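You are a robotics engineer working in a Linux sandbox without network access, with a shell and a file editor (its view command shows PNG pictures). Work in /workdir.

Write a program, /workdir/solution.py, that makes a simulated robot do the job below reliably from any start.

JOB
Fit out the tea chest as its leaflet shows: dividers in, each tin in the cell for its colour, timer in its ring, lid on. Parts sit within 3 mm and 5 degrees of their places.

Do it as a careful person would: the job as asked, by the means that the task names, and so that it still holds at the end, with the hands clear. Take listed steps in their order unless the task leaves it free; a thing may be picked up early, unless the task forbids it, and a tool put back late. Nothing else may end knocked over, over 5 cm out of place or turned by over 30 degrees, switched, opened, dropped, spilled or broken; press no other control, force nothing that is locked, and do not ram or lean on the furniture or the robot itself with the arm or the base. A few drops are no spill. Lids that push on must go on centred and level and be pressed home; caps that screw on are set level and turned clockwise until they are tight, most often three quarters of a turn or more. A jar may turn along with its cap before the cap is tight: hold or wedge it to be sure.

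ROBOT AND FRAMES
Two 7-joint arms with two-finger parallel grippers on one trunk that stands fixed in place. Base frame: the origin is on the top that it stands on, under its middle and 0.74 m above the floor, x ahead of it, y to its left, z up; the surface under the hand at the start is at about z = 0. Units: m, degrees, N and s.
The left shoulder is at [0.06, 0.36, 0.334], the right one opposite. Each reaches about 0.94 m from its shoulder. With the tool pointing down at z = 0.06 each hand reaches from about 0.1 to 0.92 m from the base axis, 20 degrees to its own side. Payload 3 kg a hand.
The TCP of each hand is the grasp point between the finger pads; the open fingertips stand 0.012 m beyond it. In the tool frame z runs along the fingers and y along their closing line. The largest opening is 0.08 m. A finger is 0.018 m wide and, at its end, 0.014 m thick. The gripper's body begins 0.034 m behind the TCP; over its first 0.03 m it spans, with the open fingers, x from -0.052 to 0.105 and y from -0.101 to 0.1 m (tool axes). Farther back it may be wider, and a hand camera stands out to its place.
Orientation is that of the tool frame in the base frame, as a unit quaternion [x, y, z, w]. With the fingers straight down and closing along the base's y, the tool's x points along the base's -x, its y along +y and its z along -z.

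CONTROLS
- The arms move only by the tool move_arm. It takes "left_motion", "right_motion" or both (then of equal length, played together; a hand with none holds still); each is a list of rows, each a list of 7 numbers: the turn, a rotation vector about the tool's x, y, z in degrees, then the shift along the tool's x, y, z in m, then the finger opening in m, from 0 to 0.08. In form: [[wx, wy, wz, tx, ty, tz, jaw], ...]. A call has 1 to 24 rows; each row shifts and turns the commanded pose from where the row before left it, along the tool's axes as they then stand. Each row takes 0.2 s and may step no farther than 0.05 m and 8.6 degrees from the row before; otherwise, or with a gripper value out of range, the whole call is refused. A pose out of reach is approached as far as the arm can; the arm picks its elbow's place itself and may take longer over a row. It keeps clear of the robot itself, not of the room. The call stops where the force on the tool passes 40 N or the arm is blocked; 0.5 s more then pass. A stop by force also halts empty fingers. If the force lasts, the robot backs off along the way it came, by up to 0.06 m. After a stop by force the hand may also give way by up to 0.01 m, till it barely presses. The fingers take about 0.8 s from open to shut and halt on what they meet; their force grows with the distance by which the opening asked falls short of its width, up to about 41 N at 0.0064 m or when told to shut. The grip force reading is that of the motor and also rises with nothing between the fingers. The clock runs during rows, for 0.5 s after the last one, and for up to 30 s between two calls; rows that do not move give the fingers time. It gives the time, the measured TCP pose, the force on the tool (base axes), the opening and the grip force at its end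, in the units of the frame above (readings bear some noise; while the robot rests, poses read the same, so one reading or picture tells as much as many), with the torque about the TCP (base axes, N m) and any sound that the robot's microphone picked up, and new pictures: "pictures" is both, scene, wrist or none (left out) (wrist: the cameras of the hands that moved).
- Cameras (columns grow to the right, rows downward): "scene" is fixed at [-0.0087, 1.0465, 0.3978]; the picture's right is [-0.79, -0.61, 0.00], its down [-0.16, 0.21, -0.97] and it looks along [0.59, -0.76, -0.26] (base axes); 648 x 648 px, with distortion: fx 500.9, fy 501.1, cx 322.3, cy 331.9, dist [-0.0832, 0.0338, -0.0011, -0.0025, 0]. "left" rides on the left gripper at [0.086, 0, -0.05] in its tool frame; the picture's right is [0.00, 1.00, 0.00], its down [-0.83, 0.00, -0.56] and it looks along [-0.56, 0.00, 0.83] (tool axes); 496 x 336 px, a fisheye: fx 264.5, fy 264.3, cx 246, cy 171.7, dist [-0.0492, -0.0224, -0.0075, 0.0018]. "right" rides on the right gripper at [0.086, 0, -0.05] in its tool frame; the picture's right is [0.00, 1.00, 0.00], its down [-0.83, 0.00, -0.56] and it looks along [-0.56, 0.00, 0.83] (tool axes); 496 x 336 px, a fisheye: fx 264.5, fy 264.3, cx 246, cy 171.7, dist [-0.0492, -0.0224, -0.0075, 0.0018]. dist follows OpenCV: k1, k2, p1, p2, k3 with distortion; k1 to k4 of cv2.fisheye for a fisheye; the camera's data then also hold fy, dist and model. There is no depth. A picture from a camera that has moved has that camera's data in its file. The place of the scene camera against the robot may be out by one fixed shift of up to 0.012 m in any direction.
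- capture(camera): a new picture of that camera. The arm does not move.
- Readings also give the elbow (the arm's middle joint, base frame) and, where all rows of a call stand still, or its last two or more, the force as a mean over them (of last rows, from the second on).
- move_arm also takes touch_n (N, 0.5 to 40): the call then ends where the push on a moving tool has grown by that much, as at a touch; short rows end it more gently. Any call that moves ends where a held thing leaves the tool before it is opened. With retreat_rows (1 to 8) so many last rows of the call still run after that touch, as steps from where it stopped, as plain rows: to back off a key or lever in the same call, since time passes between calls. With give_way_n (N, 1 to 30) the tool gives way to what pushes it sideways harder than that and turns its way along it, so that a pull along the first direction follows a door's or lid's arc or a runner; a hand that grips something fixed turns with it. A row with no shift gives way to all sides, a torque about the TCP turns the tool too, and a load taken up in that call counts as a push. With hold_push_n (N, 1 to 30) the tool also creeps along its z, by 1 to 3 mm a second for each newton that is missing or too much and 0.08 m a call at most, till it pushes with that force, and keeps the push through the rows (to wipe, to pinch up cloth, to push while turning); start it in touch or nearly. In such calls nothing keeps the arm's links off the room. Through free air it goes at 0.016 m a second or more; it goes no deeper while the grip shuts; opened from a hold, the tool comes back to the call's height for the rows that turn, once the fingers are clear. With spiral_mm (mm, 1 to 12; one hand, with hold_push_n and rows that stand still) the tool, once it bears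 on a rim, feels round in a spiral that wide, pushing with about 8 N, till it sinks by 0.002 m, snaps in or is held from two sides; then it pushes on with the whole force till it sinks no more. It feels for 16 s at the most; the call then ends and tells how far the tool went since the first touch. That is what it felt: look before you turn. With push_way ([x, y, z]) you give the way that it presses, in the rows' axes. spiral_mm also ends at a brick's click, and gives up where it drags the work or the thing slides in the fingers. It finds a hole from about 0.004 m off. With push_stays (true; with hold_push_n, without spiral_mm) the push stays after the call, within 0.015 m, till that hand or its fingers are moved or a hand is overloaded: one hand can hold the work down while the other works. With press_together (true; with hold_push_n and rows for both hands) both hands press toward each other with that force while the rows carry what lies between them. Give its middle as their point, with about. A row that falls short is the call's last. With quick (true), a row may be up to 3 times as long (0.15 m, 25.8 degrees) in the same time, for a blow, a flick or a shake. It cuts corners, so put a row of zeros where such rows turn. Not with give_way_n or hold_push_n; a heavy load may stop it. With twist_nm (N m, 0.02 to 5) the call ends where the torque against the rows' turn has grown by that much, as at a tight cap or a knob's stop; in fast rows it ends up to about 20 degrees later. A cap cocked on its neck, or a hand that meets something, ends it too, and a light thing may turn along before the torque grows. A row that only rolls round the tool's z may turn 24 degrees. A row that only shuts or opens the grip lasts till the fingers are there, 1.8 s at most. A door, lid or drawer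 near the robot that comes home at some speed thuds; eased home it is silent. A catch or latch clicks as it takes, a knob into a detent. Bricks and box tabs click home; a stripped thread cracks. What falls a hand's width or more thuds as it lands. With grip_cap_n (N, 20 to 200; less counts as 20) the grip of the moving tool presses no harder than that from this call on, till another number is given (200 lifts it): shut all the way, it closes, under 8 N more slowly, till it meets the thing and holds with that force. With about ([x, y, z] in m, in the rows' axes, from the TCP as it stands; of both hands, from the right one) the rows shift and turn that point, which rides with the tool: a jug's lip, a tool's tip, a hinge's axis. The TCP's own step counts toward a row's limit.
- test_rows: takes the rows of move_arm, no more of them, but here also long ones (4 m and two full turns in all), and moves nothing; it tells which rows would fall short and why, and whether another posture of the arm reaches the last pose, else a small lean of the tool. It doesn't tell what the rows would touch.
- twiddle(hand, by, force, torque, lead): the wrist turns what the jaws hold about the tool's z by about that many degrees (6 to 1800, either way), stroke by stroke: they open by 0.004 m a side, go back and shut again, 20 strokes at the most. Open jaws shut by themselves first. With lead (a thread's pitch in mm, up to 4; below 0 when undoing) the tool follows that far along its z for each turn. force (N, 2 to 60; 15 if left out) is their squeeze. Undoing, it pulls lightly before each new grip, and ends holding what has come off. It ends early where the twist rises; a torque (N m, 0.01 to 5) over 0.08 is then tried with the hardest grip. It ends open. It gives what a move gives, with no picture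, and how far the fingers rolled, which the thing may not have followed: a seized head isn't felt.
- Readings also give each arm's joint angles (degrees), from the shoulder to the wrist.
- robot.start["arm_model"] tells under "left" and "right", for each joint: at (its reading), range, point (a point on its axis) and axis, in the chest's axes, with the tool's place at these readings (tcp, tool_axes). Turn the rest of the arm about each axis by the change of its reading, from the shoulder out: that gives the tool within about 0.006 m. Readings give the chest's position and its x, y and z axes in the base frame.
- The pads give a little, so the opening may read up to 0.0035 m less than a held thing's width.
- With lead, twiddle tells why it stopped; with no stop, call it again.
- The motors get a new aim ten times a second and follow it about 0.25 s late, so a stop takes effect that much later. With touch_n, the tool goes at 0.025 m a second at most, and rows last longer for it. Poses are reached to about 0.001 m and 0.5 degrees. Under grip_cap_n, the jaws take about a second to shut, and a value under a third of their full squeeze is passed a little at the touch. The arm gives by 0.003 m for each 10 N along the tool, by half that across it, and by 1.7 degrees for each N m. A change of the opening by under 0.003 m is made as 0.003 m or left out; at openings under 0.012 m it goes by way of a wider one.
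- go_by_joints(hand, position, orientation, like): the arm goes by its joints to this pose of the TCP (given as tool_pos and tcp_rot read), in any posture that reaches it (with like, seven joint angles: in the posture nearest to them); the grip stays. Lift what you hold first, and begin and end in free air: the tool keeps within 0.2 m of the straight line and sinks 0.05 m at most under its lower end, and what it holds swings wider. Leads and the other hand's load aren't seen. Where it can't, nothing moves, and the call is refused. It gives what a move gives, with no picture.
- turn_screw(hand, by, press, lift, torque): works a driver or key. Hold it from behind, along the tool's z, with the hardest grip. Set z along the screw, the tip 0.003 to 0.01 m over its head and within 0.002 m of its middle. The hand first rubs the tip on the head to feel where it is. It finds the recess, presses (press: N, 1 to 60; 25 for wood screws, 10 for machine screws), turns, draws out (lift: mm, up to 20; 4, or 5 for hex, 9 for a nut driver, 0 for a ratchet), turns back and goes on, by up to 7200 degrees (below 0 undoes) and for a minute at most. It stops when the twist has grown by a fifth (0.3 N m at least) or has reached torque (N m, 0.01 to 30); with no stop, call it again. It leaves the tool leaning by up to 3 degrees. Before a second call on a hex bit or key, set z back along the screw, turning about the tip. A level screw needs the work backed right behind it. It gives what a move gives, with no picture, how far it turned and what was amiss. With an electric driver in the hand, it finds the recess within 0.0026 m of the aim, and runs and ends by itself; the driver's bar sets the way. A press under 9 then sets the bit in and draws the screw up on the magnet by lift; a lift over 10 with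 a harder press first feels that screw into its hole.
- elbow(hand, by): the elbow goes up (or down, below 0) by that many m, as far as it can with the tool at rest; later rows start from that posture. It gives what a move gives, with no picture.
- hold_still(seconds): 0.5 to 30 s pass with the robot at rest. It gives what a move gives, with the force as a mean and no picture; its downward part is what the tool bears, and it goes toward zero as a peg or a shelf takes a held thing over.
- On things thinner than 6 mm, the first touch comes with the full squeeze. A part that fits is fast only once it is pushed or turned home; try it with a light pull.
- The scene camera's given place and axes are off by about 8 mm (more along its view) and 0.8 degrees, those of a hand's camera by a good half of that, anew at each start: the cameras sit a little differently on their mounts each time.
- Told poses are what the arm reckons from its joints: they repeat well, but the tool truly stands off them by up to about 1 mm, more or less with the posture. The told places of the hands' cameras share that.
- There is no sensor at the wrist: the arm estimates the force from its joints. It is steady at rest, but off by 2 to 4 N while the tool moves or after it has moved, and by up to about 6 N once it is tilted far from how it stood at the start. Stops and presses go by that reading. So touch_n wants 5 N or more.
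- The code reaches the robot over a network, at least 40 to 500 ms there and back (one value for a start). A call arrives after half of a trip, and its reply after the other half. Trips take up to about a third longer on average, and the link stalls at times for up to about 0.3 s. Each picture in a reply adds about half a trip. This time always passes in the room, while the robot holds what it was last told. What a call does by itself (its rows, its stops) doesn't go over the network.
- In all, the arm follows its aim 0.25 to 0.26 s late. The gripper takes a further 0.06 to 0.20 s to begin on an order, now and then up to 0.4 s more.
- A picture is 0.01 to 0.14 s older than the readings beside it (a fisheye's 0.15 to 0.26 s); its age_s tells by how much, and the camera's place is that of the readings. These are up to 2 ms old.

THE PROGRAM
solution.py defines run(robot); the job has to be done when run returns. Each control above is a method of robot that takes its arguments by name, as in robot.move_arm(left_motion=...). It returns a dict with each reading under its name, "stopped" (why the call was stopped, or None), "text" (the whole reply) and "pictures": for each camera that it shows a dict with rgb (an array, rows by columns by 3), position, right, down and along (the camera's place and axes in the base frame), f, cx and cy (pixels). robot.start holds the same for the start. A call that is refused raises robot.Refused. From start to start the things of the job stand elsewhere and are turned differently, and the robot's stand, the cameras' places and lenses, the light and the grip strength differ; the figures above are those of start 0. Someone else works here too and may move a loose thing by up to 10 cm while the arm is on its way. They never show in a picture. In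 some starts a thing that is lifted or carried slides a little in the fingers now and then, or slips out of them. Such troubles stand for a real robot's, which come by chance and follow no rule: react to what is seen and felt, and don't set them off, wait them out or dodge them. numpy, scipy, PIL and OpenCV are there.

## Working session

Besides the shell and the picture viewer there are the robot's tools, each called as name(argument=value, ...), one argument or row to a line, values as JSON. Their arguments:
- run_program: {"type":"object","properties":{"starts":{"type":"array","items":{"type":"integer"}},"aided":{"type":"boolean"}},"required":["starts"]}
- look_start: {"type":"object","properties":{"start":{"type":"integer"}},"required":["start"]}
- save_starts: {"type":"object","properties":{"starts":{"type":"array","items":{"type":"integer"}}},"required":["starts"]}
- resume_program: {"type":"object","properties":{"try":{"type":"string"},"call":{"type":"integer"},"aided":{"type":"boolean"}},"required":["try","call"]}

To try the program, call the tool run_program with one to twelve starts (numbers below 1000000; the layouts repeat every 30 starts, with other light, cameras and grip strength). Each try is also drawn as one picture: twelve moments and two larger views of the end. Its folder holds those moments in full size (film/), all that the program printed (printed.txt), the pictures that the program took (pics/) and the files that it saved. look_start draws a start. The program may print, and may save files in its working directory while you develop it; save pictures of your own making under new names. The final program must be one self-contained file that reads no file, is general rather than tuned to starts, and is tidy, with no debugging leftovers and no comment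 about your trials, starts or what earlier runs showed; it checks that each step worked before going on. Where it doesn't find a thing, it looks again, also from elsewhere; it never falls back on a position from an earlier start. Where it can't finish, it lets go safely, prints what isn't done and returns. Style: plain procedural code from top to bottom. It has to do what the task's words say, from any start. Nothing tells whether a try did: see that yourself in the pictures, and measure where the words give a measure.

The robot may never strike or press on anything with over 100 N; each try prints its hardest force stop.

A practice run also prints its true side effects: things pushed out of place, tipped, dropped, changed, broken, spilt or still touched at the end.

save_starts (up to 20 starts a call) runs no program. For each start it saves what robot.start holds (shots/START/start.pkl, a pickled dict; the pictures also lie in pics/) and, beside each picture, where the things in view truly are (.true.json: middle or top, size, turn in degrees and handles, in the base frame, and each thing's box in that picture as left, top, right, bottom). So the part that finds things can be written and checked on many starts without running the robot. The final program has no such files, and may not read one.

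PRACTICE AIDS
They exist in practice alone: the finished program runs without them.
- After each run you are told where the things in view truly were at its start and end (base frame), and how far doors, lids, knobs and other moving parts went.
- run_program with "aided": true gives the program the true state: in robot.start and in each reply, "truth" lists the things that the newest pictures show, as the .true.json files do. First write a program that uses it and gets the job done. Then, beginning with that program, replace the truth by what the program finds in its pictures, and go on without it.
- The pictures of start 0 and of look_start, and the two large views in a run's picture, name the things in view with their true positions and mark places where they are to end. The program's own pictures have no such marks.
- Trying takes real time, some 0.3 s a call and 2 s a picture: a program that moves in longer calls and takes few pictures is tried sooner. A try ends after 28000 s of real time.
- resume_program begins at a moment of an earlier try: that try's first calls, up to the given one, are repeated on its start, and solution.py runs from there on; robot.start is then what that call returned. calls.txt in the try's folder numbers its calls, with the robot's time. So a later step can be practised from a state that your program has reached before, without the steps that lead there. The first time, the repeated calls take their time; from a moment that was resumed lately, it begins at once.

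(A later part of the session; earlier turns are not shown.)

```bash
cd /workdir && cat src/c_fit.py src/d_search.py
```

```text
# ---------------------------------------------------------------- pictures

def tool_pose(job, hand):
    reading = job['reading']
    pose = frame(reading[hand + '_tool_pos'])
    pose[:3, :3] = Rotation.from_quat(reading[hand + '_tcp_rot']).as_matrix()
    return pose


def where(job, name, view=None):
    """A thing's pose in the base frame; it may ride on a hand or on the chest."""
    thing = job['things'][name]
    if thing['on'] in HANDS:
        return (view['tools'][thing['on']] if view else tool_pose(job, thing['on'])) @ thing['pose']
    return where(job, 'chest') @ thing['pose'] if thing['on'] == 'chest' else thing['pose']


def note(job, name, pose, on=None):
    """Keep a thing's base-frame pose, relative to what it rides on."""
    carrier = np.eye(4) if on is None else where(job, on) if on == 'chest' else tool_pose(job, on)
    job['things'][name] = {'pose': inv(carrier) @ pose, 'on': on}


def lose(job, name):
    """Forget a thing's pose, but for the place where to begin looking for it."""
    job['leads'][name] = where(job, name)[:3, 3] * (1, 1, 0)
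    del job['things'][name]


def known(job):
    return [name for name, thing in job['things'].items() if thing['on'] != 'chest' or 'chest' in job['things']]


def photograph(job, hand):
    """A picture from a hand at rest, with all that is needed to measure in it."""
    picture = job['robot'].capture(camera=hand)['pictures'][hand]
    u, _, vt = np.linalg.svd(np.column_stack([picture['right'], picture['down'], picture['along']]))
    told = frame(picture['position'])
    told[:3, :3] = u @ vt
    angles = np.linspace(0, 1.3, 600)
    radii = angles * np.polyval([*picture['dist'][::-1], 1], angles ** 2)
    view = {'hand': hand, 'told': told, 'sway': np.eye(4), 'rgb': picture['rgb'].astype(np.float32),
            'focal': np.array([picture['f'], picture['fy']]), 'centre': np.array([picture['cx'], picture['cy']]),
            'angles': angles, 'radii': radii, 'tools': {each: tool_pose(job, each) for each in HANDS},
            'hands': {each: hand_model(job['reading'][each + '_gripper_width']) for each in HANDS}}
    return develop(job, view)


def develop(job, view):
    """Balance the colours, and give each pixel its odds of showing each material."""
    if view['hand'] not in job['balance']:
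        table = np.mgrid[0.15:0.5:0.005, -0.25:0.3:0.005, 0:1].reshape(3, -1).T
        pixels = project(view, apply(inv(camera_pose(job, view)), table))
        colours = sample(view['rgb'], pixels[in_picture(view, pixels)])
        greenest = colours[np.argsort(tints(colours)[:, 0])][len(colours) // 12:len(colours) // 3]
        job['balance'][view['hand']] = np.float32(COLOURS['ground']) / np.median(greenest, 0)
    view['rgb'] = view['rgb'] * job['balance'][view['hand']]
    seen, odds = tints(cv2.GaussianBlur(view['rgb'], (0, 0), 0.6)), dict.fromkeys(COLOURS, 0)
    for (material, colour), (glare, weight) in itertools.product(COLOURS.items(), ((0, 1), (0.022, 0.4), (0.065, 0.15))):
        tint = tints(255 * ((np.float32(colour) / 255) ** 2.2 + glare) ** (1 / 2.2))
        width = 0.035 + 0.09 * float(norm(tint[:2] - (0.035, 0.09)))
        distance = np.square(seen - tint) @ np.float32([width, width, 0.35]) ** -2
        odds[material] += weight / width * (1 + distance / 6) ** -4.5
    total = sum(odds.values())
    view['odds'] = {material: each / total for material, each in odds.items()}
    return view


def tints(rgb):
    """Red against green, green against blue, and brightness."""
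    return np.log(rgb + 8) @ np.float32([[1, 0, 1 / 3], [-1, 1, 1 / 3], [0, -1, 1 / 3]])


def camera_pose(job, view):
    return view['told'] @ job['mount'][view['hand']] @ view['sway']


def project(view, points):
    """Pixels for points in the camera's frame."""
    across = np.hypot(points[..., 0], points[..., 1]) + 1e-12
    radius = np.interp(np.arctan2(across, points[..., 2]), view['angles'], view['radii'], right=9.0)
    return points[..., :2] * (radius / across)[..., None] * view['focal'] + view['centre']


def rays(view, pixels):
    offset = (pixels - view['centre']) / view['focal']
    radius = norm(offset, axis=-1, keepdims=True) + 1e-12
    angle = np.interp(radius, view['radii'], view['angles'])
    return np.concatenate([offset * np.sin(angle) / radius, np.cos(angle)], -1)


def in_picture(view, pixels, margin=5):
    size = np.array(view['rgb'].shape[1::-1])
    return (np.all((pixels > margin) & (pixels < size - 1 - margin), -1)
            & (norm((pixels - view['centre']) / view['focal'], axis=-1) < 0.9))


def sample(image, pixels):
    grid = pixels.reshape(len(pixels), -1, 2).astype(np.float32)
    values = cv2.remap(image, grid[..., 0], grid[..., 1], cv2.INTER_LINEAR, borderMode=cv2.BORDER_REPLICATE)
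    return values.reshape(*pixels.shape[:-1], *image.shape[2:])


def scene(job, view, without=None):
    """The hands and the known things, each as (pose in the camera's frame, solids)."""
    to_camera = inv(camera_pose(job, view))
    return ([(to_camera @ view['tools'][hand], view['hands'][hand]) for hand in HANDS]
            + [(to_camera @ where(job, name, view), MODELS[name]) for name in known(job) if name != without])


def cast(bodies, directions):
    """For each ray from the camera the number of the first solid that it meets, or -1."""
    nearest, met = np.full(len(directions), np.inf), np.full(len(directions), -1)
    number = -1
    for pose, solids in bodies:
        eye, ways = inv(pose)[:3, 3], directions @ pose[:3, :3]
        for part in solids:
            number += 1
            toward = part['middle'] - eye
            along = ways @ toward
            close = np.flatnonzero((toward @ toward - along ** 2 < part['radius'] ** 2) & (along > -part['radius']))
            if len(close):
                slope = ways[close] @ part['planes'][:, :3].T
                reach = -(part['planes'] @ [*eye, 1]) / np.where(np.abs(slope) < 1e-12, 1e-12, slope)
                enter = np.where(slope < 0, reach, -np.inf).max(1)
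                leave = np.where(slope >= 0, reach, np.inf).min(1)
                hit = (enter < leave) & (enter > 0) & (enter < nearest[close])
                nearest[close[hit]], met[close[hit]] = enter[hit], number
    return met


# ------------------------------------------------------------ fitting edges

def rim_points(view, pose, solids):
    """Points every three pixels along the solids' silhouettes: place, outward way, tangent, solid's number."""
    eye, found = inv(pose)[:3, 3], [np.empty((0, 10))]
    for number, part in enumerate(solids):
        facing = part['planes'] @ [*eye, 1] > 0
        edges = part['edges'][facing[part['edges'][:, 2]] != facing[part['edges'][:, 3]]]
        if len(edges):
            starts, ends = part['corners'][edges[:, 0]], part['corners'][edges[:, 1]]
            outward = np.cross(starts - eye, ends - eye)
            lengths = norm(outward, axis=1) / norm(starts - eye, axis=1) / norm(ends - eye, axis=1) * view['focal'][0]
            stations = np.arange(1.5, lengths.sum() - 1e-6, 3.0)
            k = np.searchsorted(np.cumsum(lengths), stations)
            points = ends[k] + (starts - ends)[k] * ((np.cumsum(lengths)[k] - stations) / lengths[k])[:, None]
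            outward = outward[k] * np.sign(np.sum(outward[k] * (points - part['middle']), 1))[:, None]
            found.append(np.column_stack([points, outward, (ends - starts)[k], np.full(len(k), number)]))
    found = np.vstack(found)
    return found[:, :3], found[:, 3:6], found[:, 6:9], found[:, 9]


def outline(job, view, name):
    """The points of a thing's edges that this view shows between two different materials."""
    pose = inv(camera_pose(job, view)) @ where(job, name, view)
    points, outward, tangents, owners = rim_points(view, pose, MODELS[name])
    pixels = project(view, apply(pose, points))
    along, out = (project(view, apply(pose, points + 1e-4 * way / (norm(way, axis=1, keepdims=True) + 1e-15))) - pixels
                  for way in (tangents, outward))
    along /= norm(along, axis=1, keepdims=True) + 1e-12
    normals = along[:, ::-1] * (1, -1)
    normals *= np.sign(np.sum(normals * out, 1))[:, None]
    shown = np.flatnonzero(in_picture(view, pixels))
    probes = np.stack([(pixels + a * normals + b * along)[shown]
                       for size, b in ((0.4, 0), (2.2, 0), (1, 2), (1, -2)) for a in (-size, size)], 1)
    bodies = [(pose, MODELS[name])] + scene(job, view, without=name)
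    met = cast(bodies, rays(view, probes).reshape(-1, 3)).reshape(-1, 8)
    materials = np.array([part['material'] for _, solids in bodies for part in solids] + ['ground'])[met]
    clean = ((met[:, 0] == owners[shown]) & (materials[:, 0] != materials[:, 1]) & ~np.isin(materials, ('unsure', 'sand')).any(1)
             & np.all(materials[:, 0::2] == materials[:, :1], 1) & np.all(materials[:, 1::2] == materials[:, 1:2], 1))
    colours = np.log(np.array([[COLOURS[each] for each in pair] for pair in materials[clean, :2]]).reshape(-1, 2, 3) + 12.0)
    contrast = colours[:, 1] - colours[:, 0]
    contrast -= 0.7 * contrast.mean(1, keepdims=True)
    keep = shown[clean]
    return {'pose': pose, 'points': points[keep], 'pixels': pixels[keep], 'normals': normals[keep],
            'contrast': contrast / norm(contrast, axis=1, keepdims=True)}


def measure(view, edge, reach):
    """How far along its normal each edge point lies from the edge in the picture, and how strong that is."""
    normals, rows = edge['normals'], np.arange(len(edge['normals']))
    stations = np.arange(-reach - 3, reach + 3.01, 0.5)
    line = edge['pixels'][:, None] + stations[:, None] * normals[:, None]
    profile = sum(sample(view['rgb'], line + k * (normals[:, ::-1] * (1, -1))[:, None]) for k in (-1, 0, 1)) / 3
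    level = np.einsum('nrc,nc->nr', np.log(profile + 12), edge['contrast'])
    rise, stations = (level[:, 4:] - level[:, :-4])[:, 4:-4], stations[6:-6]
    best = np.argmax(rise * np.exp(-0.5 * (stations / (0.9 * reach)) ** 2), 1)
    # Blur acts on linear light, so the edge's middle is found there.
    window = (profile[rows[:, None], best[:, None] + np.arange(13)] / 255) ** 2.2
    level = np.einsum('nrc,nc->nr', window, window[:, 9:12].mean(1) - window[:, 1:4].mean(1))
    slope = level[:, 2:] - level[:, :-2]
    peak = np.argmax(slope[:, 2:-2], 1) + 2
    weight = np.maximum(slope - 0.45 * slope[rows, peak][:, None], 0) * (np.abs(np.arange(11) - peak[:, None]) <= 4)
    return stations[best] + 0.5 * (weight @ (np.arange(11) - 5)) / (weight.sum(1) + 1e-12), rise[rows, best]


def firmness(loose, pose, held):
    """The weight on a body's own twist, for a spread along the axes of what carries it; a held one turns about the fingers."""
    turn = pose[:3, :3]
    scaled = np.block([[turn, np.cross(pose[:3, 3] * held, turn.T).T], [np.zeros((3, 3)), turn]]) / loose[:, None]
    return scaled.T @ scaled


def fit(job, views, freedom, reaches, calibrate=False):
    """Move the things named in freedom, each within its spread, till their edges lie on those in the views.

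    Gives for each thing the number of its edge points in view and the share of them that the pictures bear out.
    """
    things = job['things']
    slots = [(things[name], 'pose', things[name]['pose'], loose) for name, loose in freedom.items()]
    slots += [(view, 'sway', np.eye(4), job['slack'][view['hand']] if view['hand'] == views[0]['hand'] else spread(2, 0.2))
              for view in views]
    if calibrate:
        slots.append((job['mount'], views[0]['hand'], np.eye(4), spread(4, 0.6)))
    stiffness = block_diag(*(firmness(loose, expected, holder.get('on') in HANDS) for holder, _, expected, loose in slots))
    for reach in reaches:
        blocks, offsets, owners = [np.empty((0, 6 * len(slots)))], [[]], [[]]
        for (v, view), (t, name) in itertools.product(enumerate(views), enumerate(freedom)):
            edge = outline(job, view, name)
            if len(edge['points']):
                offset, strength = measure(view, edge, reach)
                seen = apply(edge['pose'], edge['points'])
                gradient = np.column_stack([np.sum((project(view, seen + 1e-5 * axis) - edge['pixels']) * edge['normals'], 1)
                                            for axis in np.eye(3)]) / 1e-5
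                own = gradient @ edge['pose'][:3, :3]
                block = np.zeros((len(seen), len(slots), 6))
                block[:, t] = np.hstack([own, np.cross(edge['points'], own)])
                block[:, len(freedom) + v] = -np.hstack([gradient, np.cross(seen, gradient)])
                if calibrate:
                    block[:, -1] = block[:, len(freedom) + v]
                blocks.append(block.reshape(len(seen), -1))
                offsets.append(np.where(strength > 0.1, offset, 1e3))
                owners.append(np.full(len(seen), t))
        jacobian, offsets, owners = np.vstack(blocks), np.concatenate(offsets), np.concatenate(owners)
        strayed = np.concatenate([untwist(inv(expected) @ holder[key]) for holder, key, expected, _ in slots])
        step = np.zeros(len(strayed))
        for width in np.geomspace(reach, max(0.5, reach / 6), 8):
            weighted = jacobian.T / (1 + ((offsets - jacobian @ step) / width) ** 2) ** 2
            step = np.linalg.solve(weighted @ jacobian + stiffness, weighted @ offsets - stiffness @ strayed)
        for (holder, key, _, _), six in zip(slots, step.reshape(-1, 6)):
            holder[key] = holder[key] @ twist(six)
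    borne_out = np.abs(offsets - jacobian @ step) < 0.8
    return {name: (np.sum(owners == t), np.sum(borne_out[owners == t]) / max(1, np.sum(owners == t)))
            for t, name in enumerate(freedom)}
# ---------------------------------------------------------- finding things

CELL = 0.003
TABLE = np.moveaxis(np.mgrid[0.03:0.76:CELL, -0.72:0.8:CELL], 0, -1)
STANDING = spread((4, 4, 0.7), (0.3, 0.3, 4))
LOOSE = spread((4, 4, 3), (4, 4, 5))
HELD = spread((1.5, 1, 1.5), (0.7, 2, 1.5))
SEATED = spread((0.7, 0.7, 0.5), 0.5)
NEAR, WIDE = (4, 3, 2), (9, 6, 3, 2)


def looks(name):
    """The materials that a thing's pixels are taken for; glare makes yellow and brass alike."""
    if name in ('timer', 'yellow tin'):
        return ['brass', 'yellow'] + ['sand'] * (name == 'timer')
    return [name.split()[0]] if name in TINS else ['dark'] if name in ('lid', 'leaflet') else ['dark', 'light']


def attitudes(name):
    """The ways a thing can rest on a top, each with the turn after which it looks the same."""
    if 'divider' in name:
        return [(np.eye(4), 180), (frame((0, 0.025, 0.002), roll=90), 360)]
    if name in TINS:
        return [(np.eye(4), 90), (frame((0, 0.036, 0.027), roll=90), 360)]
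    if name == 'timer':
        return [(np.eye(4), 1), (frame((0, 0.035, 0.013), roll=90), 360)]
    return [(np.eye(4), 180 if name == 'lid' else 360)]


def evidence(job, view, name):
    """For each pixel the odds of the thing's colours, and how far no known thing accounts for the pixel."""
    height, width = view['rgb'].shape[:2]
    pixels = np.moveaxis(np.mgrid[0:height:2, 0:width:2][::-1], 0, -1) + 0.5
    bodies = scene(job, view, without=name)
    materials = np.array(['unsure' if solids is MODELS['leaflet'] else part['material'] for _, solids in bodies for part in solids] + [''])
    shown = materials[cast(bodies, rays(view, pixels).reshape(-1, 3))].reshape(pixels.shape[:2])
    free = cv2.erode(np.float32(in_picture(view, pixels) & ~np.isin(shown, ['unsure', *looks(name)])), np.ones((3, 3)))
    free, shown = (each.repeat(2, 0).repeat(2, 1)[:height, :width] for each in (free, shown))
    free = free * (1 - sum(odds * (shown == material) for material, odds in view['odds'].items()))
    return np.float32(np.dstack([free * cv2.dilate(sum(view['odds'][material] for material in looks(name)), np.ones((2, 2))), free]))


def on_table(job, view, level):
    """The pixels that show the table's places, at this height over it."""
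    return np.float32(project(view, apply(inv(camera_pose(job, view)), np.dstack([TABLE, np.full(TABLE.shape[:2], level)]))))


def hull(job, views, images, level):
    """How surely each place over the table, at this height, has a thing's colours in all views."""
    total = sum(cv2.remap(image, on_table(job, view, level), None, cv2.INTER_LINEAR) for view, image in zip(views, images))
    return np.float32((total[..., 0] / np.maximum(total[..., 1], 1.5)) ** 2)


def candidates(job, views, images, name, attitude, symmetry):
    """The poses in this attitude at which the thing fills its hull best: (score, pose), the best first."""
    solids = [part for part in MODELS[name] if part['material'] in looks(name)]
    corners = apply(attitude, np.vstack([part['corners'] for part in solids]))
    half = int(norm(corners[:, :2], axis=1).max() / CELL) + 6
    plane = np.moveaxis(np.mgrid[-half:half + 1, -half:half + 1], 0, -1) * CELL
    levels = np.linspace(corners[:, 2].min() + 0.002, corners[:, 2].max() - 0.002, 5 if np.ptp(corners[:, 2]) > 0.01 else 1)
    layers = []
    for level in levels:
        points = apply(inv(attitude), np.dstack([plane, np.full(plane.shape[:2], level)]))
        inside = np.float32(np.any([np.all(points @ part['planes'][:, :3].T + part['planes'][:, 3] < 0.0005, -1) for part in solids], 0))
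        shell = cv2.dilate(inside, np.ones((9, 9))) - cv2.dilate(inside, np.ones((3, 3)))
        if inside.any():
            layers.append((hull(job, views, images, level + 0.002), inside / inside.sum() - shell / shell.sum()))
    filled = np.argwhere(sum(layer[0] for layer in layers) > 0.1 * len(layers))
    if not len(filled):
        return []
    window = tuple(slice(max(0, low - half), high + half) for low, high in zip(filled.min(0), filled.max(0)))
    yaws = np.linspace(0, symmetry, int(symmetry * half / 110) + 1, endpoint=False)
    scores = np.array([sum(cv2.filter2D(layer[window], -1, cv2.warpAffine(shape, cv2.getRotationMatrix2D((half, half), yaw, 1), shape.shape))
                           for layer, shape in layers) for yaw in yaws]) / len(layers)
    places, found = np.dstack([TABLE[window], np.full(scores.shape[1:], 0.002)]), []
    while len(found) < 6 and scores.max() > max(0.05, 0.4 * found[0][0] if found else 0):
        k, i, j = np.unravel_index(np.argmax(scores), scores.shape)
        pose = frame(places[i, j], yaws[k])
        found.append((scores[k, i, j], pose @ attitude))
        near = np.all(np.abs(apply(inv(pose), places)[..., :2]) < 0.008 + 0.7 * np.abs(corners[:, :2]).max(0), -1)
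        for alike in np.flatnonzero(np.abs((yaws - yaws[k] + symmetry / 2) % symmetry - symmetry / 2) < 20):
            scores[alike][near] = 0
    return found


def best_fit(job, views, name, poses, freedom, reaches, to_beat=0.0):
    """Fit a thing from each of these poses and keep the fit that is borne out best, if it beats the given share.

    Gives the share of its edges that are borne out, or 0 where nothing was changed.
    """
    before = {each: job['things'][each]['pose'] for each in freedom}
    best = (-np.inf, 0.0, before)
    for pose in poses:
        for each in freedom:
            job['things'][each]['pose'] = pose if each == name else before[each]
        count, share = fit(job, views, freedom, reaches)[name]
        if count >= 25 and share > to_beat and count * (share - 0.5) > best[0]:
            best = (count * (share - 0.5), share, {each: job['things'][each]['pose'] for each in freedom})
    for each, pose in best[2].items():
        job['things'][each]['pose'] = pose
    return best[1]


def follow(job, views, name, freedom):
    """Fit a thing anew where it is thought to be, or else close by. Gives the share of its edges that are borne out."""
    pose = job['things'][name]['pose']
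    share = best_fit(job, views, name, [pose], freedom, NEAR)
    if share >= 0.75:
        return share
    if job['things'][name]['on'] in HANDS:
        others = [frame((0, 0, slide), pitch=swing) @ pose for swing in (0, 6, -6, 13, -13, 22, -22) for slide in (0, 0.006)]
        return best_fit(job, views, name, others, freedom, WIDE, max(0.73, share + 0.12)) or share
    others = [shifted(pose, x, y) for x, y in ((0, 0), (0.007, 0), (-0.007, 0), (0, 0.007), (0, -0.007))]
    return best_fit(job, views, name, others, freedom, WIDE, share + 0.12) or share


def guesses(job, views, name):
    """Batches of poses that a thing may have, each with its spread: on the table and, once it has been handled, in its seat or askew."""
    images = [evidence(job, view, name) for view in views]
    others = [(where(job, other), BULK[other]) for other in known(job) if other != name]
    for attitude, symmetry in attitudes(name):
        poses = [pose for _, pose in candidates(job, views, images, name, attitude, symmetry) if gap(pose, BULK[name], others) > -0.012]
        yield poses, LOOSE if name in TINS else spread((8, 8, 2), (0.5, 0.5, 5))
    if name in [tried[0] for tried in job['tried']]:
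        yield [shifted(seats(job, name)[0], z=up) for up in (0.003, 0.012, 0.025, 0.045)], LOOSE
        found = []
        for tilt, spin in ((0, 0), (25, 0), (25, 90), (50, 0), (50, 45), (90, 0), (90, 45)):
            attitude = frame(roll=tilt) @ frame(yaw=spin)
            for level in np.arange(0, 0.08, 0.015) - lowest(attitude, [(np.eye(4), BULK[name])]):
                found += candidates(job, views, images, name, shifted(attitude, z=level), 360)[:2]
        yield [pose for _, pose in sorted(found, key=lambda each: -each[0])[:16]], spread(8, 12)


def search(job, views, name):
    """Find a thing anywhere in these views. Tells whether it is there; a doubtful sighting is kept as a lead."""
    share = 0.0
    note(job, name, np.eye(4))
    for poses, loose in guesses(job, views, name):
        share = best_fit(job, views, name, poses, {name: loose}, WIDE, share + 0.04) or share
        if 'divider' in name and share:
            share = best_fit(job, views, name, [where(job, name) @ frame((x, 0, 0)) for x in (0, -0.008, 0.008)], {name: loose}, NEAR)
        if share >= 0.8:
            break
    if share >= (0.72 if 'divider' in name else 0.58):
        return True
    if share > 0.4:
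        lose(job, name)
    else:
        del job['things'][name]
    return False


def agreement(job, view, name):
    """How much of a thing's outline has its colours, and how much of them lies just outside it."""
    stray = evidence(job, view, name)[::2, ::2, 0]
    pixels = np.moveaxis(np.mgrid[0:stray.shape[0], 0:stray.shape[1]][::-1], 0, -1) * 2.0
    bodies = [(inv(camera_pose(job, view)) @ where(job, name, view), MODELS[name])] + scene(job, view, without=name)
    met = cast(bodies, rays(view, pixels).reshape(-1, 3)).reshape(stray.shape)
    own = np.isin(met, [k for k, part in enumerate(MODELS[name]) if part['material'] in looks(name)])
    around = (cv2.dilate(np.float32(own), np.ones((11, 11))) > 0) & ~np.isin(met, range(len(MODELS[name])))
    odds = sum(view['odds'][material] for material in looks(name))[::2, ::2]
    return odds[own].sum() / max(own.sum(), 20), stray[around].sum() / max(own.sum(), 20)


def sits(job, views, name):
    """Whether the views show a part where the job's notes have it, in its seat."""
    if name in TINS or name == 'timer':
        fill, spill = np.mean([agreement(job, view, name) for view in views], 0)
        return fill >= 0.4 and spill <= 0.25
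    seat = job['things'][name]['pose']
    share = best_fit(job, views, name, [seat], {name: LOOSE if name == 'lid' else SEATED}, NEAR)
    distance, angle = apart(seat, job['things'][name]['pose'])
    job['things'][name]['pose'] = seat
    return share >= 0.5 and distance < 0.0025 and angle < 2.2
```

```bash
cd /workdir && cat src/e_arms.py src/f_plan.py
```

```text
# -------------------------------------------------------------------- arms

FINGERS_DOWN = np.diag([-1.0, 1.0, -1.0, 1.0])
CAMERA_IN_TOOL = frame((0.086, 0, -0.05), 0, -34.2)


def hand_frame(position, yaw, pitch=0.0):
    """Fingers down; with a pitch the wrist leans toward the yaw and the camera, on the other side, rises."""
    return frame(position, yaw, pitch) @ FINGERS_DOWN


def viewpoint(target, distance, yaw, pitch):
    """The tool's pose that has the target in the middle of its picture."""
    return hand_frame(target, yaw, pitch) @ CAMERA_IN_TOOL @ frame((0, 0, -distance)) @ inv(CAMERA_IN_TOOL)


def shoulder(job, hand):
    return np.array(job['robot'].start['arm_model'][hand]['point'][0][:2])


def cramp(job, hand, pose):
    """By how much the wrist would be too near the shoulder for the elbow to stay up."""
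    offset = apply(inv(pose), np.array([*shoulder(job, hand), job['robot'].start['chest position'][2]])) + (0, 0, 0.212)
    return max(0, 0.24 - np.hypot(offset[2], norm(offset[:2]) - 0.088))


def wrist_middle(job, hand, pose):
    """The yaw at which the last joint is in the middle of its range."""
    x, y = apply(pose, np.array([0, 0, -0.2]))[:2] - shoulder(job, hand)
    return np.degrees(np.arctan2(y, x)) - 45 * SIDE[hand]


def hand_angles(job, hand, pose):
    """Yaw, pitch and roll, with the yaw counted the way that the wrist can turn."""
    yaw, pitch, roll = Rotation.from_matrix((pose @ FINGERS_DOWN)[:3, :3]).as_euler('ZYX', degrees=True)
    middle = wrist_middle(job, hand, pose)
    return np.array([(yaw - middle + 180) % 360 - 180 + middle, pitch, roll])


def divide(job, hand, path, step, turn):
    """The path's poses with others between, at most a step and a turn apart."""
    poses = [path[0]]
    for start, end in zip(path, path[1:]):
        first, last = hand_angles(job, hand, start), hand_angles(job, hand, end)
        count = int(max(norm(end[:3, 3] - start[:3, 3]) / step, norm(last - first) / turn)) + 1
        poses += [frame(start[:3, 3] + share * (end[:3, 3] - start[:3, 3]), *(first + share * (last - first))) @ FINGERS_DOWN
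                  for share in np.arange(1, count + 1) / count]
    return poses


def rows_through(poses, jaw):
    steps = [untwist(inv(start) @ end) for start, end in zip(poses, poses[1:])]
    return [[*np.degrees(six[3:]).tolist(), *six[:3].tolist(), float(jaw)] for six in steps]


def reachable(job, hand, path):
    for coarseness in 1.25 ** np.arange(20):
        poses = divide(job, hand, [tool_pose(job, hand), *path], 0.04 * coarseness, min(50, 12 * coarseness))
        if len(poses) <= 25:
            answer = job['robot'].test_rows(**{hand + '_motion': rows_through(poses, job['jaw'][hand])})
            return 'fall short' not in answer['text']
    return False


def order(job, control, **arguments):
    """Run one of the robot's controls and keep its readings; a part that has left the fingers is lost."""
    job['reading'] = control(**arguments)
    for name, thing in job['things'].items():
        if thing['on'] in HANDS and job['reading'][thing['on'] + '_gripper_width'] < 0.0015:
            job['jaw'][thing['on']] = 0.08
            lose(job, name)
            raise Setback(f'the {name} slipped out of the fingers')


def move(job, hand, path, step=0.04, **options):
    """Take the tool through the poses and let it come to rest. Tells whether it got there."""
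    poses = divide(job, hand, [tool_pose(job, hand), *path, path[-1], path[-1]], step, 7.5)
    rows = rows_through(poses, job['jaw'][hand])
    for first in range(0, len(rows), 24):
        order(job, job['robot'].move_arm, **{hand + '_motion': rows[first:first + 24]}, **options)
        distance, angle = apart(poses[min(first + 24, len(rows))], tool_pose(job, hand))
        if job['reading']['stopped'] or distance > 0.008 or angle > 4:
            return False
    return True


def rise(job, hand, height):
    return move(job, hand, [shifted(tool_pose(job, hand), z=height)], 0.008)


def settle(job, hand, target, points):
    """Bring the tool so near the target that these points, given in its frame, are hardly off sideways.

    The joints stick on small steps, so each correction is made on a short way up and down.
    """
    for _ in range(8):
        here = tool_pose(job, hand)
        if norm((apply(here, points) - apply(target, points))[:, :2], axis=1).max() < 0.0004:
            break
        aim = here @ twist(0.6 * untwist(inv(here) @ target))
        move(job, hand, [shifted(aim, z=0.003), aim], touch_n=8)


def set_jaw(job, hand, opening):
    """Drive the fingers and give the opening at which they came to rest."""
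    job['jaw'][hand] = opening
    order(job, job['robot'].move_arm, **{hand + '_motion': [[0, 0, 0, 0, 0, 0, float(opening)]] * 3})
    return job['reading'][hand + '_gripper_width']


def gap(pose, solids, bodies, most=0.03):
    """The least distance between these solids and the bodies, each (pose, solids); below 0 where they overlap."""
    middles, radii = np.array([part['middle'] for part in solids]), np.array([part['radius'] for part in solids])
    for other_pose, others in bodies:
        into_other = inv(other_pose) @ pose
        offsets = apply(into_other, middles)[:, None] - [other['middle'] for other in others]
        near = norm(offsets, axis=2) - radii[:, None] - [other['radius'] for other in others] < most
        for i, j in zip(*np.nonzero(near)):
            for across, first, second in ((into_other, solids[i], others[j]), (inv(into_other), others[j], solids[i])):
                heights = apply(across, first['wire']) @ second['planes'][:, :3].T + second['planes'][:, 3]
                most = min(most, heights.max(1).min())
    return most


def obstacles(job, hand, without=()):
    bodies = [(where(job, name), BULK[name]) for name in known(job) if job['things'][name]['on'] != hand and name not in without]
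    return bodies + [(tool_pose(job, OTHER[hand]), hand_model(0.08))]
# ---------------------------------------------------------------- planning

def load_of(job, hand):
    """What the hand holds, as a list of (pose in the tool's frame, solids)."""
    return [(thing['pose'], BULK[name]) for name, thing in job['things'].items() if thing['on'] == hand]


def lowest(pose, moving):
    return min(apply(pose @ own, part['corners'])[:, 2].min() for own, solids in moving for part in solids)


def room(job, hand, poses, moving, without=(), most=0.01):
    """The least gap to the table and the things that the moving bodies, given in the tool's frame, keep along its poses."""
    bodies, most = obstacles(job, hand, without), min(most, *(lowest(pose, moving) for pose in poses))
    for pose, (own, solids) in itertools.product(poses, moving):
        if most > 0:
            most = gap(pose @ own, solids, bodies, most)
    return most


def route(job, hand, start, end, load, extra=0.0):
    """Up over the things, across at a distance from the arm's own base, and down."""
    tops = [apply(where(job, name), part['corners'])[:, 2].max() for name in known(job)
            if job['things'][name]['on'] not in HANDS and name != 'leaflet' for part in BULK[name]]
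    level = max([0.083] + tops) + 0.017 + extra
    raised = [shifted(pose, z=max(0, level - lowest(pose, [(np.eye(4), hand_model(0.0))] + load))) for pose in (start, end)]
    crossing = []
    if apart(start, end)[0] > 0.12 or apart(start, end)[1] > 20:
        for pose in divide(job, hand, raised, 0.25, 120):
            radial = pose[:2, 3] - shoulder(job, hand)
            crossing.append(shifted(pose, *radial * max(0, 0.32 / norm(radial) - 1)))
    return [raised[0], *crossing, raised[1], end]


def clear_routes(job, hand, start, end, load, without=()):
    """Routes whose crossing part touches nothing, the lowest first."""
    moving = [(np.eye(4), hand_model(0.08))] + load
    for extra in (0.0, 0.06, 0.16):
        path = route(job, hand, start, end, load, extra)
        if room(job, hand, divide(job, hand, path[:-1], 0.03, 15), moving, without) > 0.008:
            yield path


def within_wrist(job, hand, pose):
    return pose[2, 2] < -0.15 and abs(hand_angles(job, hand, pose)[0] - wrist_middle(job, hand, pose)) < 150


def travel(job, hand, end, step=0.04):
    """Go to a pose in free air by a route that is clear and within reach. Tells whether it got there."""
    load = load_of(job, hand)
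    moving = [(np.eye(4), hand_model(max(job['jaw'][hand], 0.03)))] + load
    if within_wrist(job, hand, end) and room(job, hand, [shifted(end, z=up) for up in (0, 0.03, 0.06)], moving) > 0.005:
        for path in clear_routes(job, hand, tool_pose(job, hand), end, load):
            if reachable(job, hand, path):
                return move(job, hand, [path[0], *path[:-1], path[-2], end], step)
    return False


def park(job, hand, away=False):
    """Take a hand to its own side, a laden one still over the table, in a posture from which the arm reaches well.

    Turned away, the shoulder leaves more room to the other arm.
    """
    def station(aside):
        return frame([*shoulder(job, hand), 0], aside * SIDE[hand]) @ hand_frame((0.48, 0, 0.34), -60 * SIDE[hand])

    first, last = (20, 20) if load_of(job, hand) else (60, 145 if away else 60)
    if not load_of(job, hand):
        job['jaw'][hand] = 0.08
    if min(apart(tool_pose(job, hand), station(aside))[0] for aside in (first, 145)) > 0.02 and not travel(job, hand, station(first)):
        rise(job, hand, max(0.0, 0.4 - tool_pose(job, hand)[2, 3]))
        if not travel(job, hand, station(first)):
            last = first
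    posture, pose = [-last, -12, 0, 131, 0, 61, -60], station(last)
    if np.abs(np.subtract(job['reading'][hand + '_joint angles'], posture)).max() > 20:
        with contextlib.suppress(job['robot'].Refused):
            order(job, job['robot'].go_by_joints, hand=hand, position=pose[:3, 3].tolist(), like=posture,
                  orientation=Rotation.from_matrix(pose[:3, :3]).as_quat().tolist())


def grips(name):
    """Ways to hold a part, each (cost, tool's pose in the part's frame)."""
    if 'divider' in name:
        places = (40, 50, 60, 70, 78, 86) if 'long' in name else (27, 36, 45, 54)
        return [((along - places[0]) / 20 + abs(pitch - 25) / 10 + (up - 48), frame(yaw=yaw) @ hand_frame((along * MM, 0, up * MM), 0, pitch))
                for up in (48, 56) for along in places for pitch in (5, 15, 25, 32, 39, 46, 54, 62) for yaw in (0, 180)]
    if name == 'lid':
        return [(abs(abs(yaw) - 90) / 30 + rank, hand_frame((0, 0, 0.056), yaw, pitch))
                for rank, pitch in enumerate((10, 0, 25)) for yaw in range(-180, 180, 30)]
    height = 0.072 if name in TINS else 0.067
    standing = [(rank + abs(yaw % 90 - 45) / -90, hand_frame((0, 0, height), yaw, pitch))
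                for rank, pitch in enumerate((10, 0, 25, 35, 45)) for yaw in range(-180, 180, 15)]
    lying = [(6, hand_frame((0, 0, height - 0.003), yaw, pitch) @ frame((0, 0, -0.005)))
             for up in (45, 90, 135) for yaw, pitch in ((up, 66), (up, 76), (up - 180, -50))]
    by_body = [(20, hand_frame((0, 0.022, up), 90, 90) @ frame(yaw=turn)) for up in (0.03, 0.042, 0.014) for turn in (0, 180)]
    return standing + lying + by_body * (name in TINS)


def girth(name, grip):
    """A part's width between the fingers."""
    if name in TINS:
        return 0.034 if grip[2, 3] > 0.055 else 0.054
    return {'lid': 0.028, 'timer': 0.026}.get(name, 0.004)


def seats(job, name):
    """The poses in which a part sits right in the chest."""
    yaws = (range(0, 360, 15) if name == 'timer' else (0, 90, 180, 270) if name in TINS
            else (90, 270) if 'short' in name else (0, 180))
    return [where(job, 'chest') @ frame(np.array(STEPS[name]) * MM, yaw) for yaw in yaws]


def spots(job, hand, name, grip):
    """Poses in which a part can rest on the bare table, upright if the grip allows, clear of the things and handy for this arm."""
    clearance = CELL * cv2.distanceTransform(np.uint8(job['bare'] > 0.7), cv2.DIST_L2, 3)
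    handiness = np.minimum(clearance, 0.08) - 0.2 * np.abs(norm(TABLE - shoulder(job, hand), axis=2) - 0.4)
    handiness[clearance < 0.055] = -1
    attitude, _ = attitudes(name)[0 if grip[2, 2] < -0.15 else -1]
    bodies, found = obstacles(job, hand, [name]), []
    while len(found) < 40 and handiness.max() > -1:
        place = TABLE[np.unravel_index(np.argmax(handiness), handiness.shape)]
        handiness[norm(TABLE - place, axis=2) < 0.06] = -1
        found += [pose for pose in (frame([*place, 0], yaw) @ attitude for yaw in range(0, 360, 30)) if gap(pose, BULK[name], bodies) > 0.02]
    return found


def plan_setting(job, hand, name, grip, start, places, way_there=()):
    """The handiest of these places for a part held by this grip, and how far above it the fingers must let go; or None."""
    def awkwardness(place):
        end = place @ grip
        yaw = hand_angles(job, hand, end)[0]
        return abs(yaw - wrist_middle(job, hand, end)) + 0.5 * abs(yaw - hand_angles(job, hand, start)[0]) + 5000 * cramp(job, hand, shifted(end, z=0.09))

    hand_shape, load = [(np.eye(4), hand_model(girth(name, grip) + 0.008))], [(inv(grip), BULK[name])]
    places = sorted((place for place in places if within_wrist(job, hand, place @ grip)), key=awkwardness)
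    drops = (0.0,) if name in ('timer', 'lid') else (0.0, 0.006, 0.012, 0.02)
    free = ((place, drop) for drop, place in itertools.product(drops, places)
            if room(job, hand, [shifted(place @ grip, z=drop + up) for up in (0, 0.015, 0.03)], hand_shape, [name]) > 0.0015)
    reserve = -0.015 * SIDE[hand] * bool(way_there)
    for place, drop in itertools.islice(free, max(2 if way_there else 4, len(places) // 4)):
        routes = clear_routes(job, hand, start, shifted(place @ grip, y=reserve, z=drop), load, [name])
        if any(reachable(job, hand, [*way_there, *path]) for path in routes):
            return place, drop
    return None


def plan_grasp(job, name):
    """The handiest grasp from which the part can be set in, or else put on the table: hand, grip's number and opening."""
    pose, ways, options = where(job, name), grips(name), []
    for hand, (number, (cost, grip)) in itertools.product(HANDS, enumerate(ways)):
        if within_wrist(job, hand, pose @ grip):
            cost += abs(hand_angles(job, hand, pose @ grip)[0] - wrist_middle(job, hand, pose @ grip) - 45 * SIDE[hand]) / 120
            cost += 100 * cramp(job, hand, shifted(pose @ grip, z=0.1)) + 20 * abs((pose @ grip)[2, 1])
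            cost += 8 * (SIDE[hand] * pose[1, 3] < 0) + 1.5 * job['tried'].count((name, hand, number))
            options += [(cost, hand, number, girth(name, grip) + 0.018), (cost + 2, hand, number, girth(name, grip) + 0.009)]
    tested, fallbacks = set(), []
    for _, hand, number, opening in sorted(options):
        grip = ways[number][1]
        steps_down = [shifted(pose @ grip, z=up) for up in (0, 0.015, 0.03)]
        if (hand, number) in tested or room(job, hand, steps_down, [(np.eye(4), hand_model(opening))]) < 0.003:
            continue
        tested.add((hand, number))
        way_there = next(clear_routes(job, hand, tool_pose(job, hand), pose @ grip, []), None)
        if way_there and reachable(job, hand, way_there):
            if plan_setting(job, hand, name, grip, pose @ grip, seats(job, name), way_there):
                return hand, number, opening
            fallbacks.append((hand, number, opening, way_there))
    for hand, number, opening, way_there in fallbacks if 'divider' not in name else ():
        grip = ways[number][1]
        if plan_setting(job, hand, name, grip, pose @ grip, spots(job, hand, name, grip), way_there):
            return hand, number, opening
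    raise Setback(f'there is no way to take hold of the {name}')
```

```bash
cd /workdir && cat src/g_look.py src/h_work.py
```

```text
# ----------------------------------------------------------------- looking

# Larger things come first, so that they account for their pixels before the smaller ones are sought.
SEARCH_ORDER = ['chest', 'leaflet', *TINS, 'lid', 'long divider', 'first short divider', 'second short divider', 'timer']


def look_over(job, hand, target, distance, swing=50):
    """Pictures of a place from three sides."""
    park(job, OTHER[hand], away=True)
    if tool_pose(job, hand)[0, 3] < 0:
        park(job, hand)
    x, y = target[:2] - shoulder(job, hand)
    facing, views = np.clip(np.degrees(np.arctan2(y, x)), -30, 30), []
    for yaw, pitches in ((facing - swing, (10, 22)), (facing, (56, 44)), (facing + swing, (10, 22))):
        if any(travel(job, hand, viewpoint(target, distance + back, yaw, pitch)) for back in (0.0, 0.06) for pitch in pitches):
            views.append(photograph(job, hand))
            pixels = on_table(job, views[-1], 0.0)
            job['bare'] = np.maximum(job['bare'], sample(views[-1]['odds']['ground'], pixels) * in_picture(views[-1], pixels))
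    return views


def review(job, views, place):
    """Find anew those parts about a place that no longer stand as noted."""
    near = [name for name in SEARCH_ORDER[2:] if name in job['things'] and job['things'][name]['on'] is None
            and norm(where(job, name)[:2, 3] - place[:2]) < 0.15]
    strays = [name for name in near if follow(job, views, name, {name: STANDING}) < 0.5]
    for name in strays:
        lose(job, name)
    for name in strays:
        search(job, views, name)


def look_for(job, name):
    """Seek a thing where it was last seen, then all over the table; a doubtful sighting gets a closer look."""
    places = [np.array([x, y, 0]) for x in (0.33, 0.52, 0.2) for y in (0.0, 0.35, -0.35)]
    lead = job['leads'].get(name)
    if lead is not None:
        places = [lead] + sorted(places, key=lambda place: norm(place - lead))
    for place in places:
        for distance in (0.32, 0.22):
            job['leads'].pop(name, None)
            hand = min(HANDS, key=lambda each: (bool(load_of(job, each)), norm(place[:2] - shoulder(job, each))))
            views = look_over(job, hand, place, distance)
            if views and name == job['to do'][0]:
                review(job, views, place)
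            if views and search(job, views, name):
                return
            if name not in job['leads']:
                break
            place = job['leads'][name]
    raise Setback(f'the {name} is not to be found')


def calibrate(job, hand):
    """Learn from the chest how a hand's camera sits on its mount."""
    views = look_over(job, hand, np.array([0.33, 0.04, 0]), 0.36)
    for name in ('chest', 'leaflet'):
        if name not in job['things'] and not search(job, views, name):
            look_for(job, name)
    views += look_over(job, hand, apply(where(job, 'chest'), np.array([0.02, 0, 0.03])), 0.22, 60)
    for view in views:
        view['sway'] = np.eye(4)
    job['slack'][hand] = spread(0.15, 0.015)
    _, share = fit(job, views, {'chest': spread((10, 10, 0.3), (0.05, 0.05, 5))}, (12, 8, 5, 3, 2), calibrate=True)['chest']
    if share < 0.68:
        job['mount'][hand], job['slack'][hand] = np.eye(4), spread(2, 0.3)
        lose(job, 'chest')
        raise Setback('the pictures of the chest do not agree')


def take_stock(job):
    """Set up each camera with a look at its own side, if that is still to do, and find whatever is missing."""
    for hand in HANDS:
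        if hand not in job['ready']:
            calibrate(job, hand)
            job['ready'].append(hand)
            views = look_over(job, hand, np.array([0.33, 0.36 * SIDE[hand], 0]), 0.36)
            for name in SEARCH_ORDER:
                if name not in job['things'] and (name in TINS) == (hand == 'left') and not search(job, views, name):
                    break
    for name in SEARCH_ORDER * 2:
        if name not in job['things']:
            look_for(job, name)


def watch(job, hand, name, own_view):
    """A picture of a held part from the other hand, which then withdraws.

    The two arms reckon their places a little differently, so the picture is laid onto the holding hand's own.
    """
    watcher, views = OTHER[hand], []
    park(job, watcher)
    for distance, yaw in itertools.product((0.26, 0.29, 0.33), (100, 115, 85)):
        pose = viewpoint(where(job, name)[:3, 3] * (1, 1, 0) + (0, 0, 0.1), distance, yaw * SIDE[hand], -34)
        if room(job, watcher, [pose], [(np.eye(4), hand_model(0.08))], most=0.03) >= 0.025 and travel(job, watcher, pose):
            views = [photograph(job, watcher)]
            fit(job, [own_view, *views], {'chest': spread(0.1, 0.02)}, WIDE)
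            views[0].update(told=camera_pose(job, views[0]) @ inv(job['mount'][watcher]), sway=np.eye(4))
            break
    park(job, watcher, away=True)
    return views


def track_chest(job, views):
    if follow(job, views, 'chest', {'chest': STANDING}) < 0.52:
        lose(job, 'chest')
        raise Setback('the chest is not where it was')
# ----------------------------------------------------------------- working

def pick_up(job, name):
    for hand in HANDS:
        park(job, hand, away=SIDE[hand] * where(job, name)[1, 3] < 0)
    hand, number, opening = plan_grasp(job, name)
    job['tried'].append((name, hand, number))
    job['jaw'][hand] = opening
    planned, grip = where(job, name), grips(name)[number][1]
    if not travel(job, hand, shifted(planned @ grip, z=0.06)):
        raise Setback(f'the hand did not get to the {name}')
    for height in (0.025, 0.0):
        share = follow(job, [photograph(job, hand)], name, {name: STANDING})
        if share < 0.5 or apart(planned, where(job, name))[0] > 0.008:
            lose(job, name)
            raise Setback(f'the {name} is not where it was')
        if not move(job, hand, [shifted(where(job, name) @ grip, z=height)], 0.005, touch_n=9):
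            rise(job, hand, 0.03)
            lose(job, name)
            raise Setback(f'the hand did not get down to the {name}')
    if abs(set_jaw(job, hand, 0.0) - girth(name, grip)) > 0.003:
        set_jaw(job, hand, opening)
        rise(job, hand, 0.03)
        lose(job, name)
        raise Setback(f'the fingers missed the {name}')
    note(job, name, where(job, name), hand)
    rise(job, hand, 0.025)


def put_down(job, hand, name):
    """Put a part on the bare table and let go of it."""
    grip = inv(job['things'][name]['pose'])
    setting = plan_setting(job, hand, name, grip, tool_pose(job, hand), spots(job, hand, name, grip))
    if not setting or not travel(job, hand, shifted(setting[0] @ grip, z=0.04), 0.03):
        park(job, hand)
        raise Setback(f'there is no way to a free place for the {name}')
    follow(job, [photograph(job, hand)], name, {name: HELD})
    end = setting[0] @ inv(job['things'][name]['pose'])
    move(job, hand, [shifted(end, z=0.02), shifted(end, z=-0.003)], 0.003, touch_n=7)
    note(job, name, where(job, name))
    set_jaw(job, hand, girth(name, grip) + 0.018)
    rise(job, hand, 0.04)


def rims(name):
    """The rims that a part passes: height over its seat, the part's axes along which it fits closely, and how far to rock it."""
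    if 'divider' in name:
        return [(0.0513, (1,), 0.0012), (0.044, (0,), 0.0018)] + [(0.025, (0, 1), 0.0012)] * ('short' in name)
    return [(0.0513, (), 0.0)] if name in TINS else [(0.013 if name == 'timer' else 0.0073, (0, 1), 0.0018)]


def line_up(job, hand, name, seat):
    """Carry a part over its seat, see how it sits in the fingers and where the chest stands, and line it up."""
    def over_seat(height, turn=0):
        return shifted(where(job, 'chest') @ seat @ frame(yaw=turn), z=height) @ inv(thing['pose'])

    thing, high, entry = job['things'][name], 0.1 - seat[2, 3], rims(name)[0][0]
    # A hand's own camera sees a divider edge on and the lid from above, so the other hand looks at these from the side.
    watched = 'divider' in name or name == 'lid'
    showings = [shifted(over_seat(high + up, turn), x=-back) for turn in (-80, -55) for back, up in ((0, 0), (0.07, 0), (0.07, 0.07))]
    if not any(travel(job, hand, pose, 0.03) for pose in (showings if 'long' in name else [over_seat(high)])):
        raise Setback(f'the {name} did not get over its seat')
    views = [photograph(job, hand)]
    if watched:
        views += watch(job, hand, name, views[0])
    track_chest(job, views)
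    if follow(job, views, name, {name: HELD, 'chest': STANDING}) < 0.4:
        raise Setback(f'the {name} is not seen well in the fingers')
    if not (travel(job, hand, over_seat(high), 0.02) and move(job, hand, [over_seat(entry + 0.012)], 0.005, touch_n=9)):
        raise Setback(f'the {name} did not get down to the chest')
    if name != 'lid':
        views = [photograph(job, hand)]
        track_chest(job, views)
        if name in TINS and follow(job, views, name, {name: HELD}) < 0.4:
            raise Setback(f'the {name} is not seen well in the fingers')
    move(job, hand, [over_seat(entry + 0.004)], 0.003, touch_n=9)
    settle(job, hand, over_seat(entry + 0.004), apply(thing['pose'], BULK[name][0]['corners']))


def height_over(job, name, seat):
    return (where(job, name) - where(job, 'chest') @ seat)[2, 3]


def feel_down(job, hand, end):
    """Go down till something bears up; a stop after good headway may be no more than a rub at the side. Tells whether it got there."""
    height = np.inf
    while height - tool_pose(job, hand)[2, 3] > 0.004:
        height = tool_pose(job, hand)[2, 3]
        if move(job, hand, [end], 0.003, touch_n=9):
            return True
    return False


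def lower(job, hand, name, seat, drop, attempt):
    """Let a part down into its seat, rocking it to and fro at each close rim so that it finds the gap."""
    start, axes = tool_pose(job, hand), where(job, name)[:3, :3]
    seated = shifted(start, z=-height_over(job, name, seat))
    for rim, ways, stroke in rims(name):
        if ways:
            stroke *= 1 + 0.25 * (attempt % 4)
            rocking = [shifted(seated, *stroke * np.sin(beat * np.pi / 4) * axes[:2, ways[beat // 8 % len(ways)]], rim + (1 - beat / 8) * MM)
                       for beat in range(33)]
            if not (feel_down(job, hand, rocking[0]) and move(job, hand, rocking, 0.003, touch_n=25)):
                break
    else:
        feel_down(job, hand, shifted(seated, z=drop))
    if name == 'lid':
        move(job, hand, [shifted(tool_pose(job, hand), z=-0.012)], 0.002, touch_n=25)
    if height_over(job, name, seat) > (0.002 if name == 'lid' else drop + 0.005):
        move(job, hand, [shifted(start, z=0.01)], 0.005)
        raise Setback(f'the {name} did not go down')


def check(job, hand, name):
    """See that a part sits in its seat: by one look, or by three for the lid and when in doubt."""
    middle = apply(where(job, 'chest'), np.array([0.03, 0, 0.05]))
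    if name != 'lid' and travel(job, hand, viewpoint(middle, 0.22, -40 * SIDE[hand], 18)):
        views = [photograph(job, hand)]
        if follow(job, views, 'chest', {'chest': STANDING}) >= 0.55 and sits(job, views, name):
            return
    views = look_over(job, hand, middle, 0.24)
    track_chest(job, views)
    if not sits(job, views, name):
        lose(job, name)
        raise Setback(f'the {name} does not sit in its seat')


def fit_in(job, name, attempt):
    """Take a step up from how things stand, and see it through."""
    take_stock(job)
    if job['things'][name]['on'] in HANDS and attempt % 3 == 2 and 'divider' not in name:
        put_down(job, job['things'][name]['on'], name)
    if job['things'][name]['on'] is None:
        pick_up(job, name)
    hand = job['things'][name]['on']
    if hand in HANDS:
        park(job, OTHER[hand], away=True)
        grip = inv(job['things'][name]['pose'])
        setting = plan_setting(job, hand, name, grip, tool_pose(job, hand), seats(job, name))
        if not setting:
            if 'divider' in name:
                park(job, hand)
            else:
                put_down(job, hand, name)
            raise Setback(f'there is no way to the seat of the {name} with this grip')
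        seat, drop = inv(where(job, 'chest')) @ setting[0], setting[1]
        line_up(job, hand, name, seat)
        lower(job, hand, name, seat, drop, attempt)
        note(job, name, where(job, 'chest') @ seat, 'chest')
        set_jaw(job, hand, girth(name, grip) + 0.008)
        rise(job, hand, 0.03)
    else:
        hand = 'left' if name in TINS else 'right'
        park(job, OTHER[hand], away=True)
    job['jaw'][hand] = 0.08
    check(job, hand, name)


def work(job):
    """Go through the steps, till one does not succeed within its attempts and its time."""
    for name in STEPS:
        begun = job['reading']['time']
        for attempt in range(12):
            if name in job['to do'] and job['reading']['time'] < begun + 700:
                try:
                    fit_in(job, name, attempt)
                    job['to do'].remove(name)
                except (Setback, job['robot'].Refused) as setback:
                    print(f'{name}: {setback}')
        if name in job['to do']:
            return


def run(robot):
    job = {'robot': robot, 'reading': robot.start, 'to do': list(STEPS), 'things': {}, 'leads': {}, 'tried': [], 'ready': [],
           'jaw': dict.fromkeys(HANDS, 0.08), 'mount': dict.fromkeys(HANDS, np.eye(4)),
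           'slack': dict.fromkeys(HANDS, spread(2, 0.3)), 'balance': {}, 'bare': np.zeros(TABLE.shape[:2])}
    for hand in HANDS:
        raised = shifted(tool_pose(job, hand), z=max(0, 0.35 - tool_pose(job, hand)[2, 3]))
        move(job, hand, [raised, hand_frame((0.38, raised[1, 3], 0.35), 0)])
        park(job, hand)
    work(job)
    for name, hand in [(name, thing['on']) for name, thing in job['things'].items() if thing['on'] in HANDS]:
        with contextlib.suppress(Setback):
            put_down(job, hand, name)
    for hand in HANDS:
        with contextlib.suppress(Setback):
            park(job, hand)
    print('Not done: ' + ', '.join(job['to do']) if job['to do'] else 'The chest is fitted out.')
```

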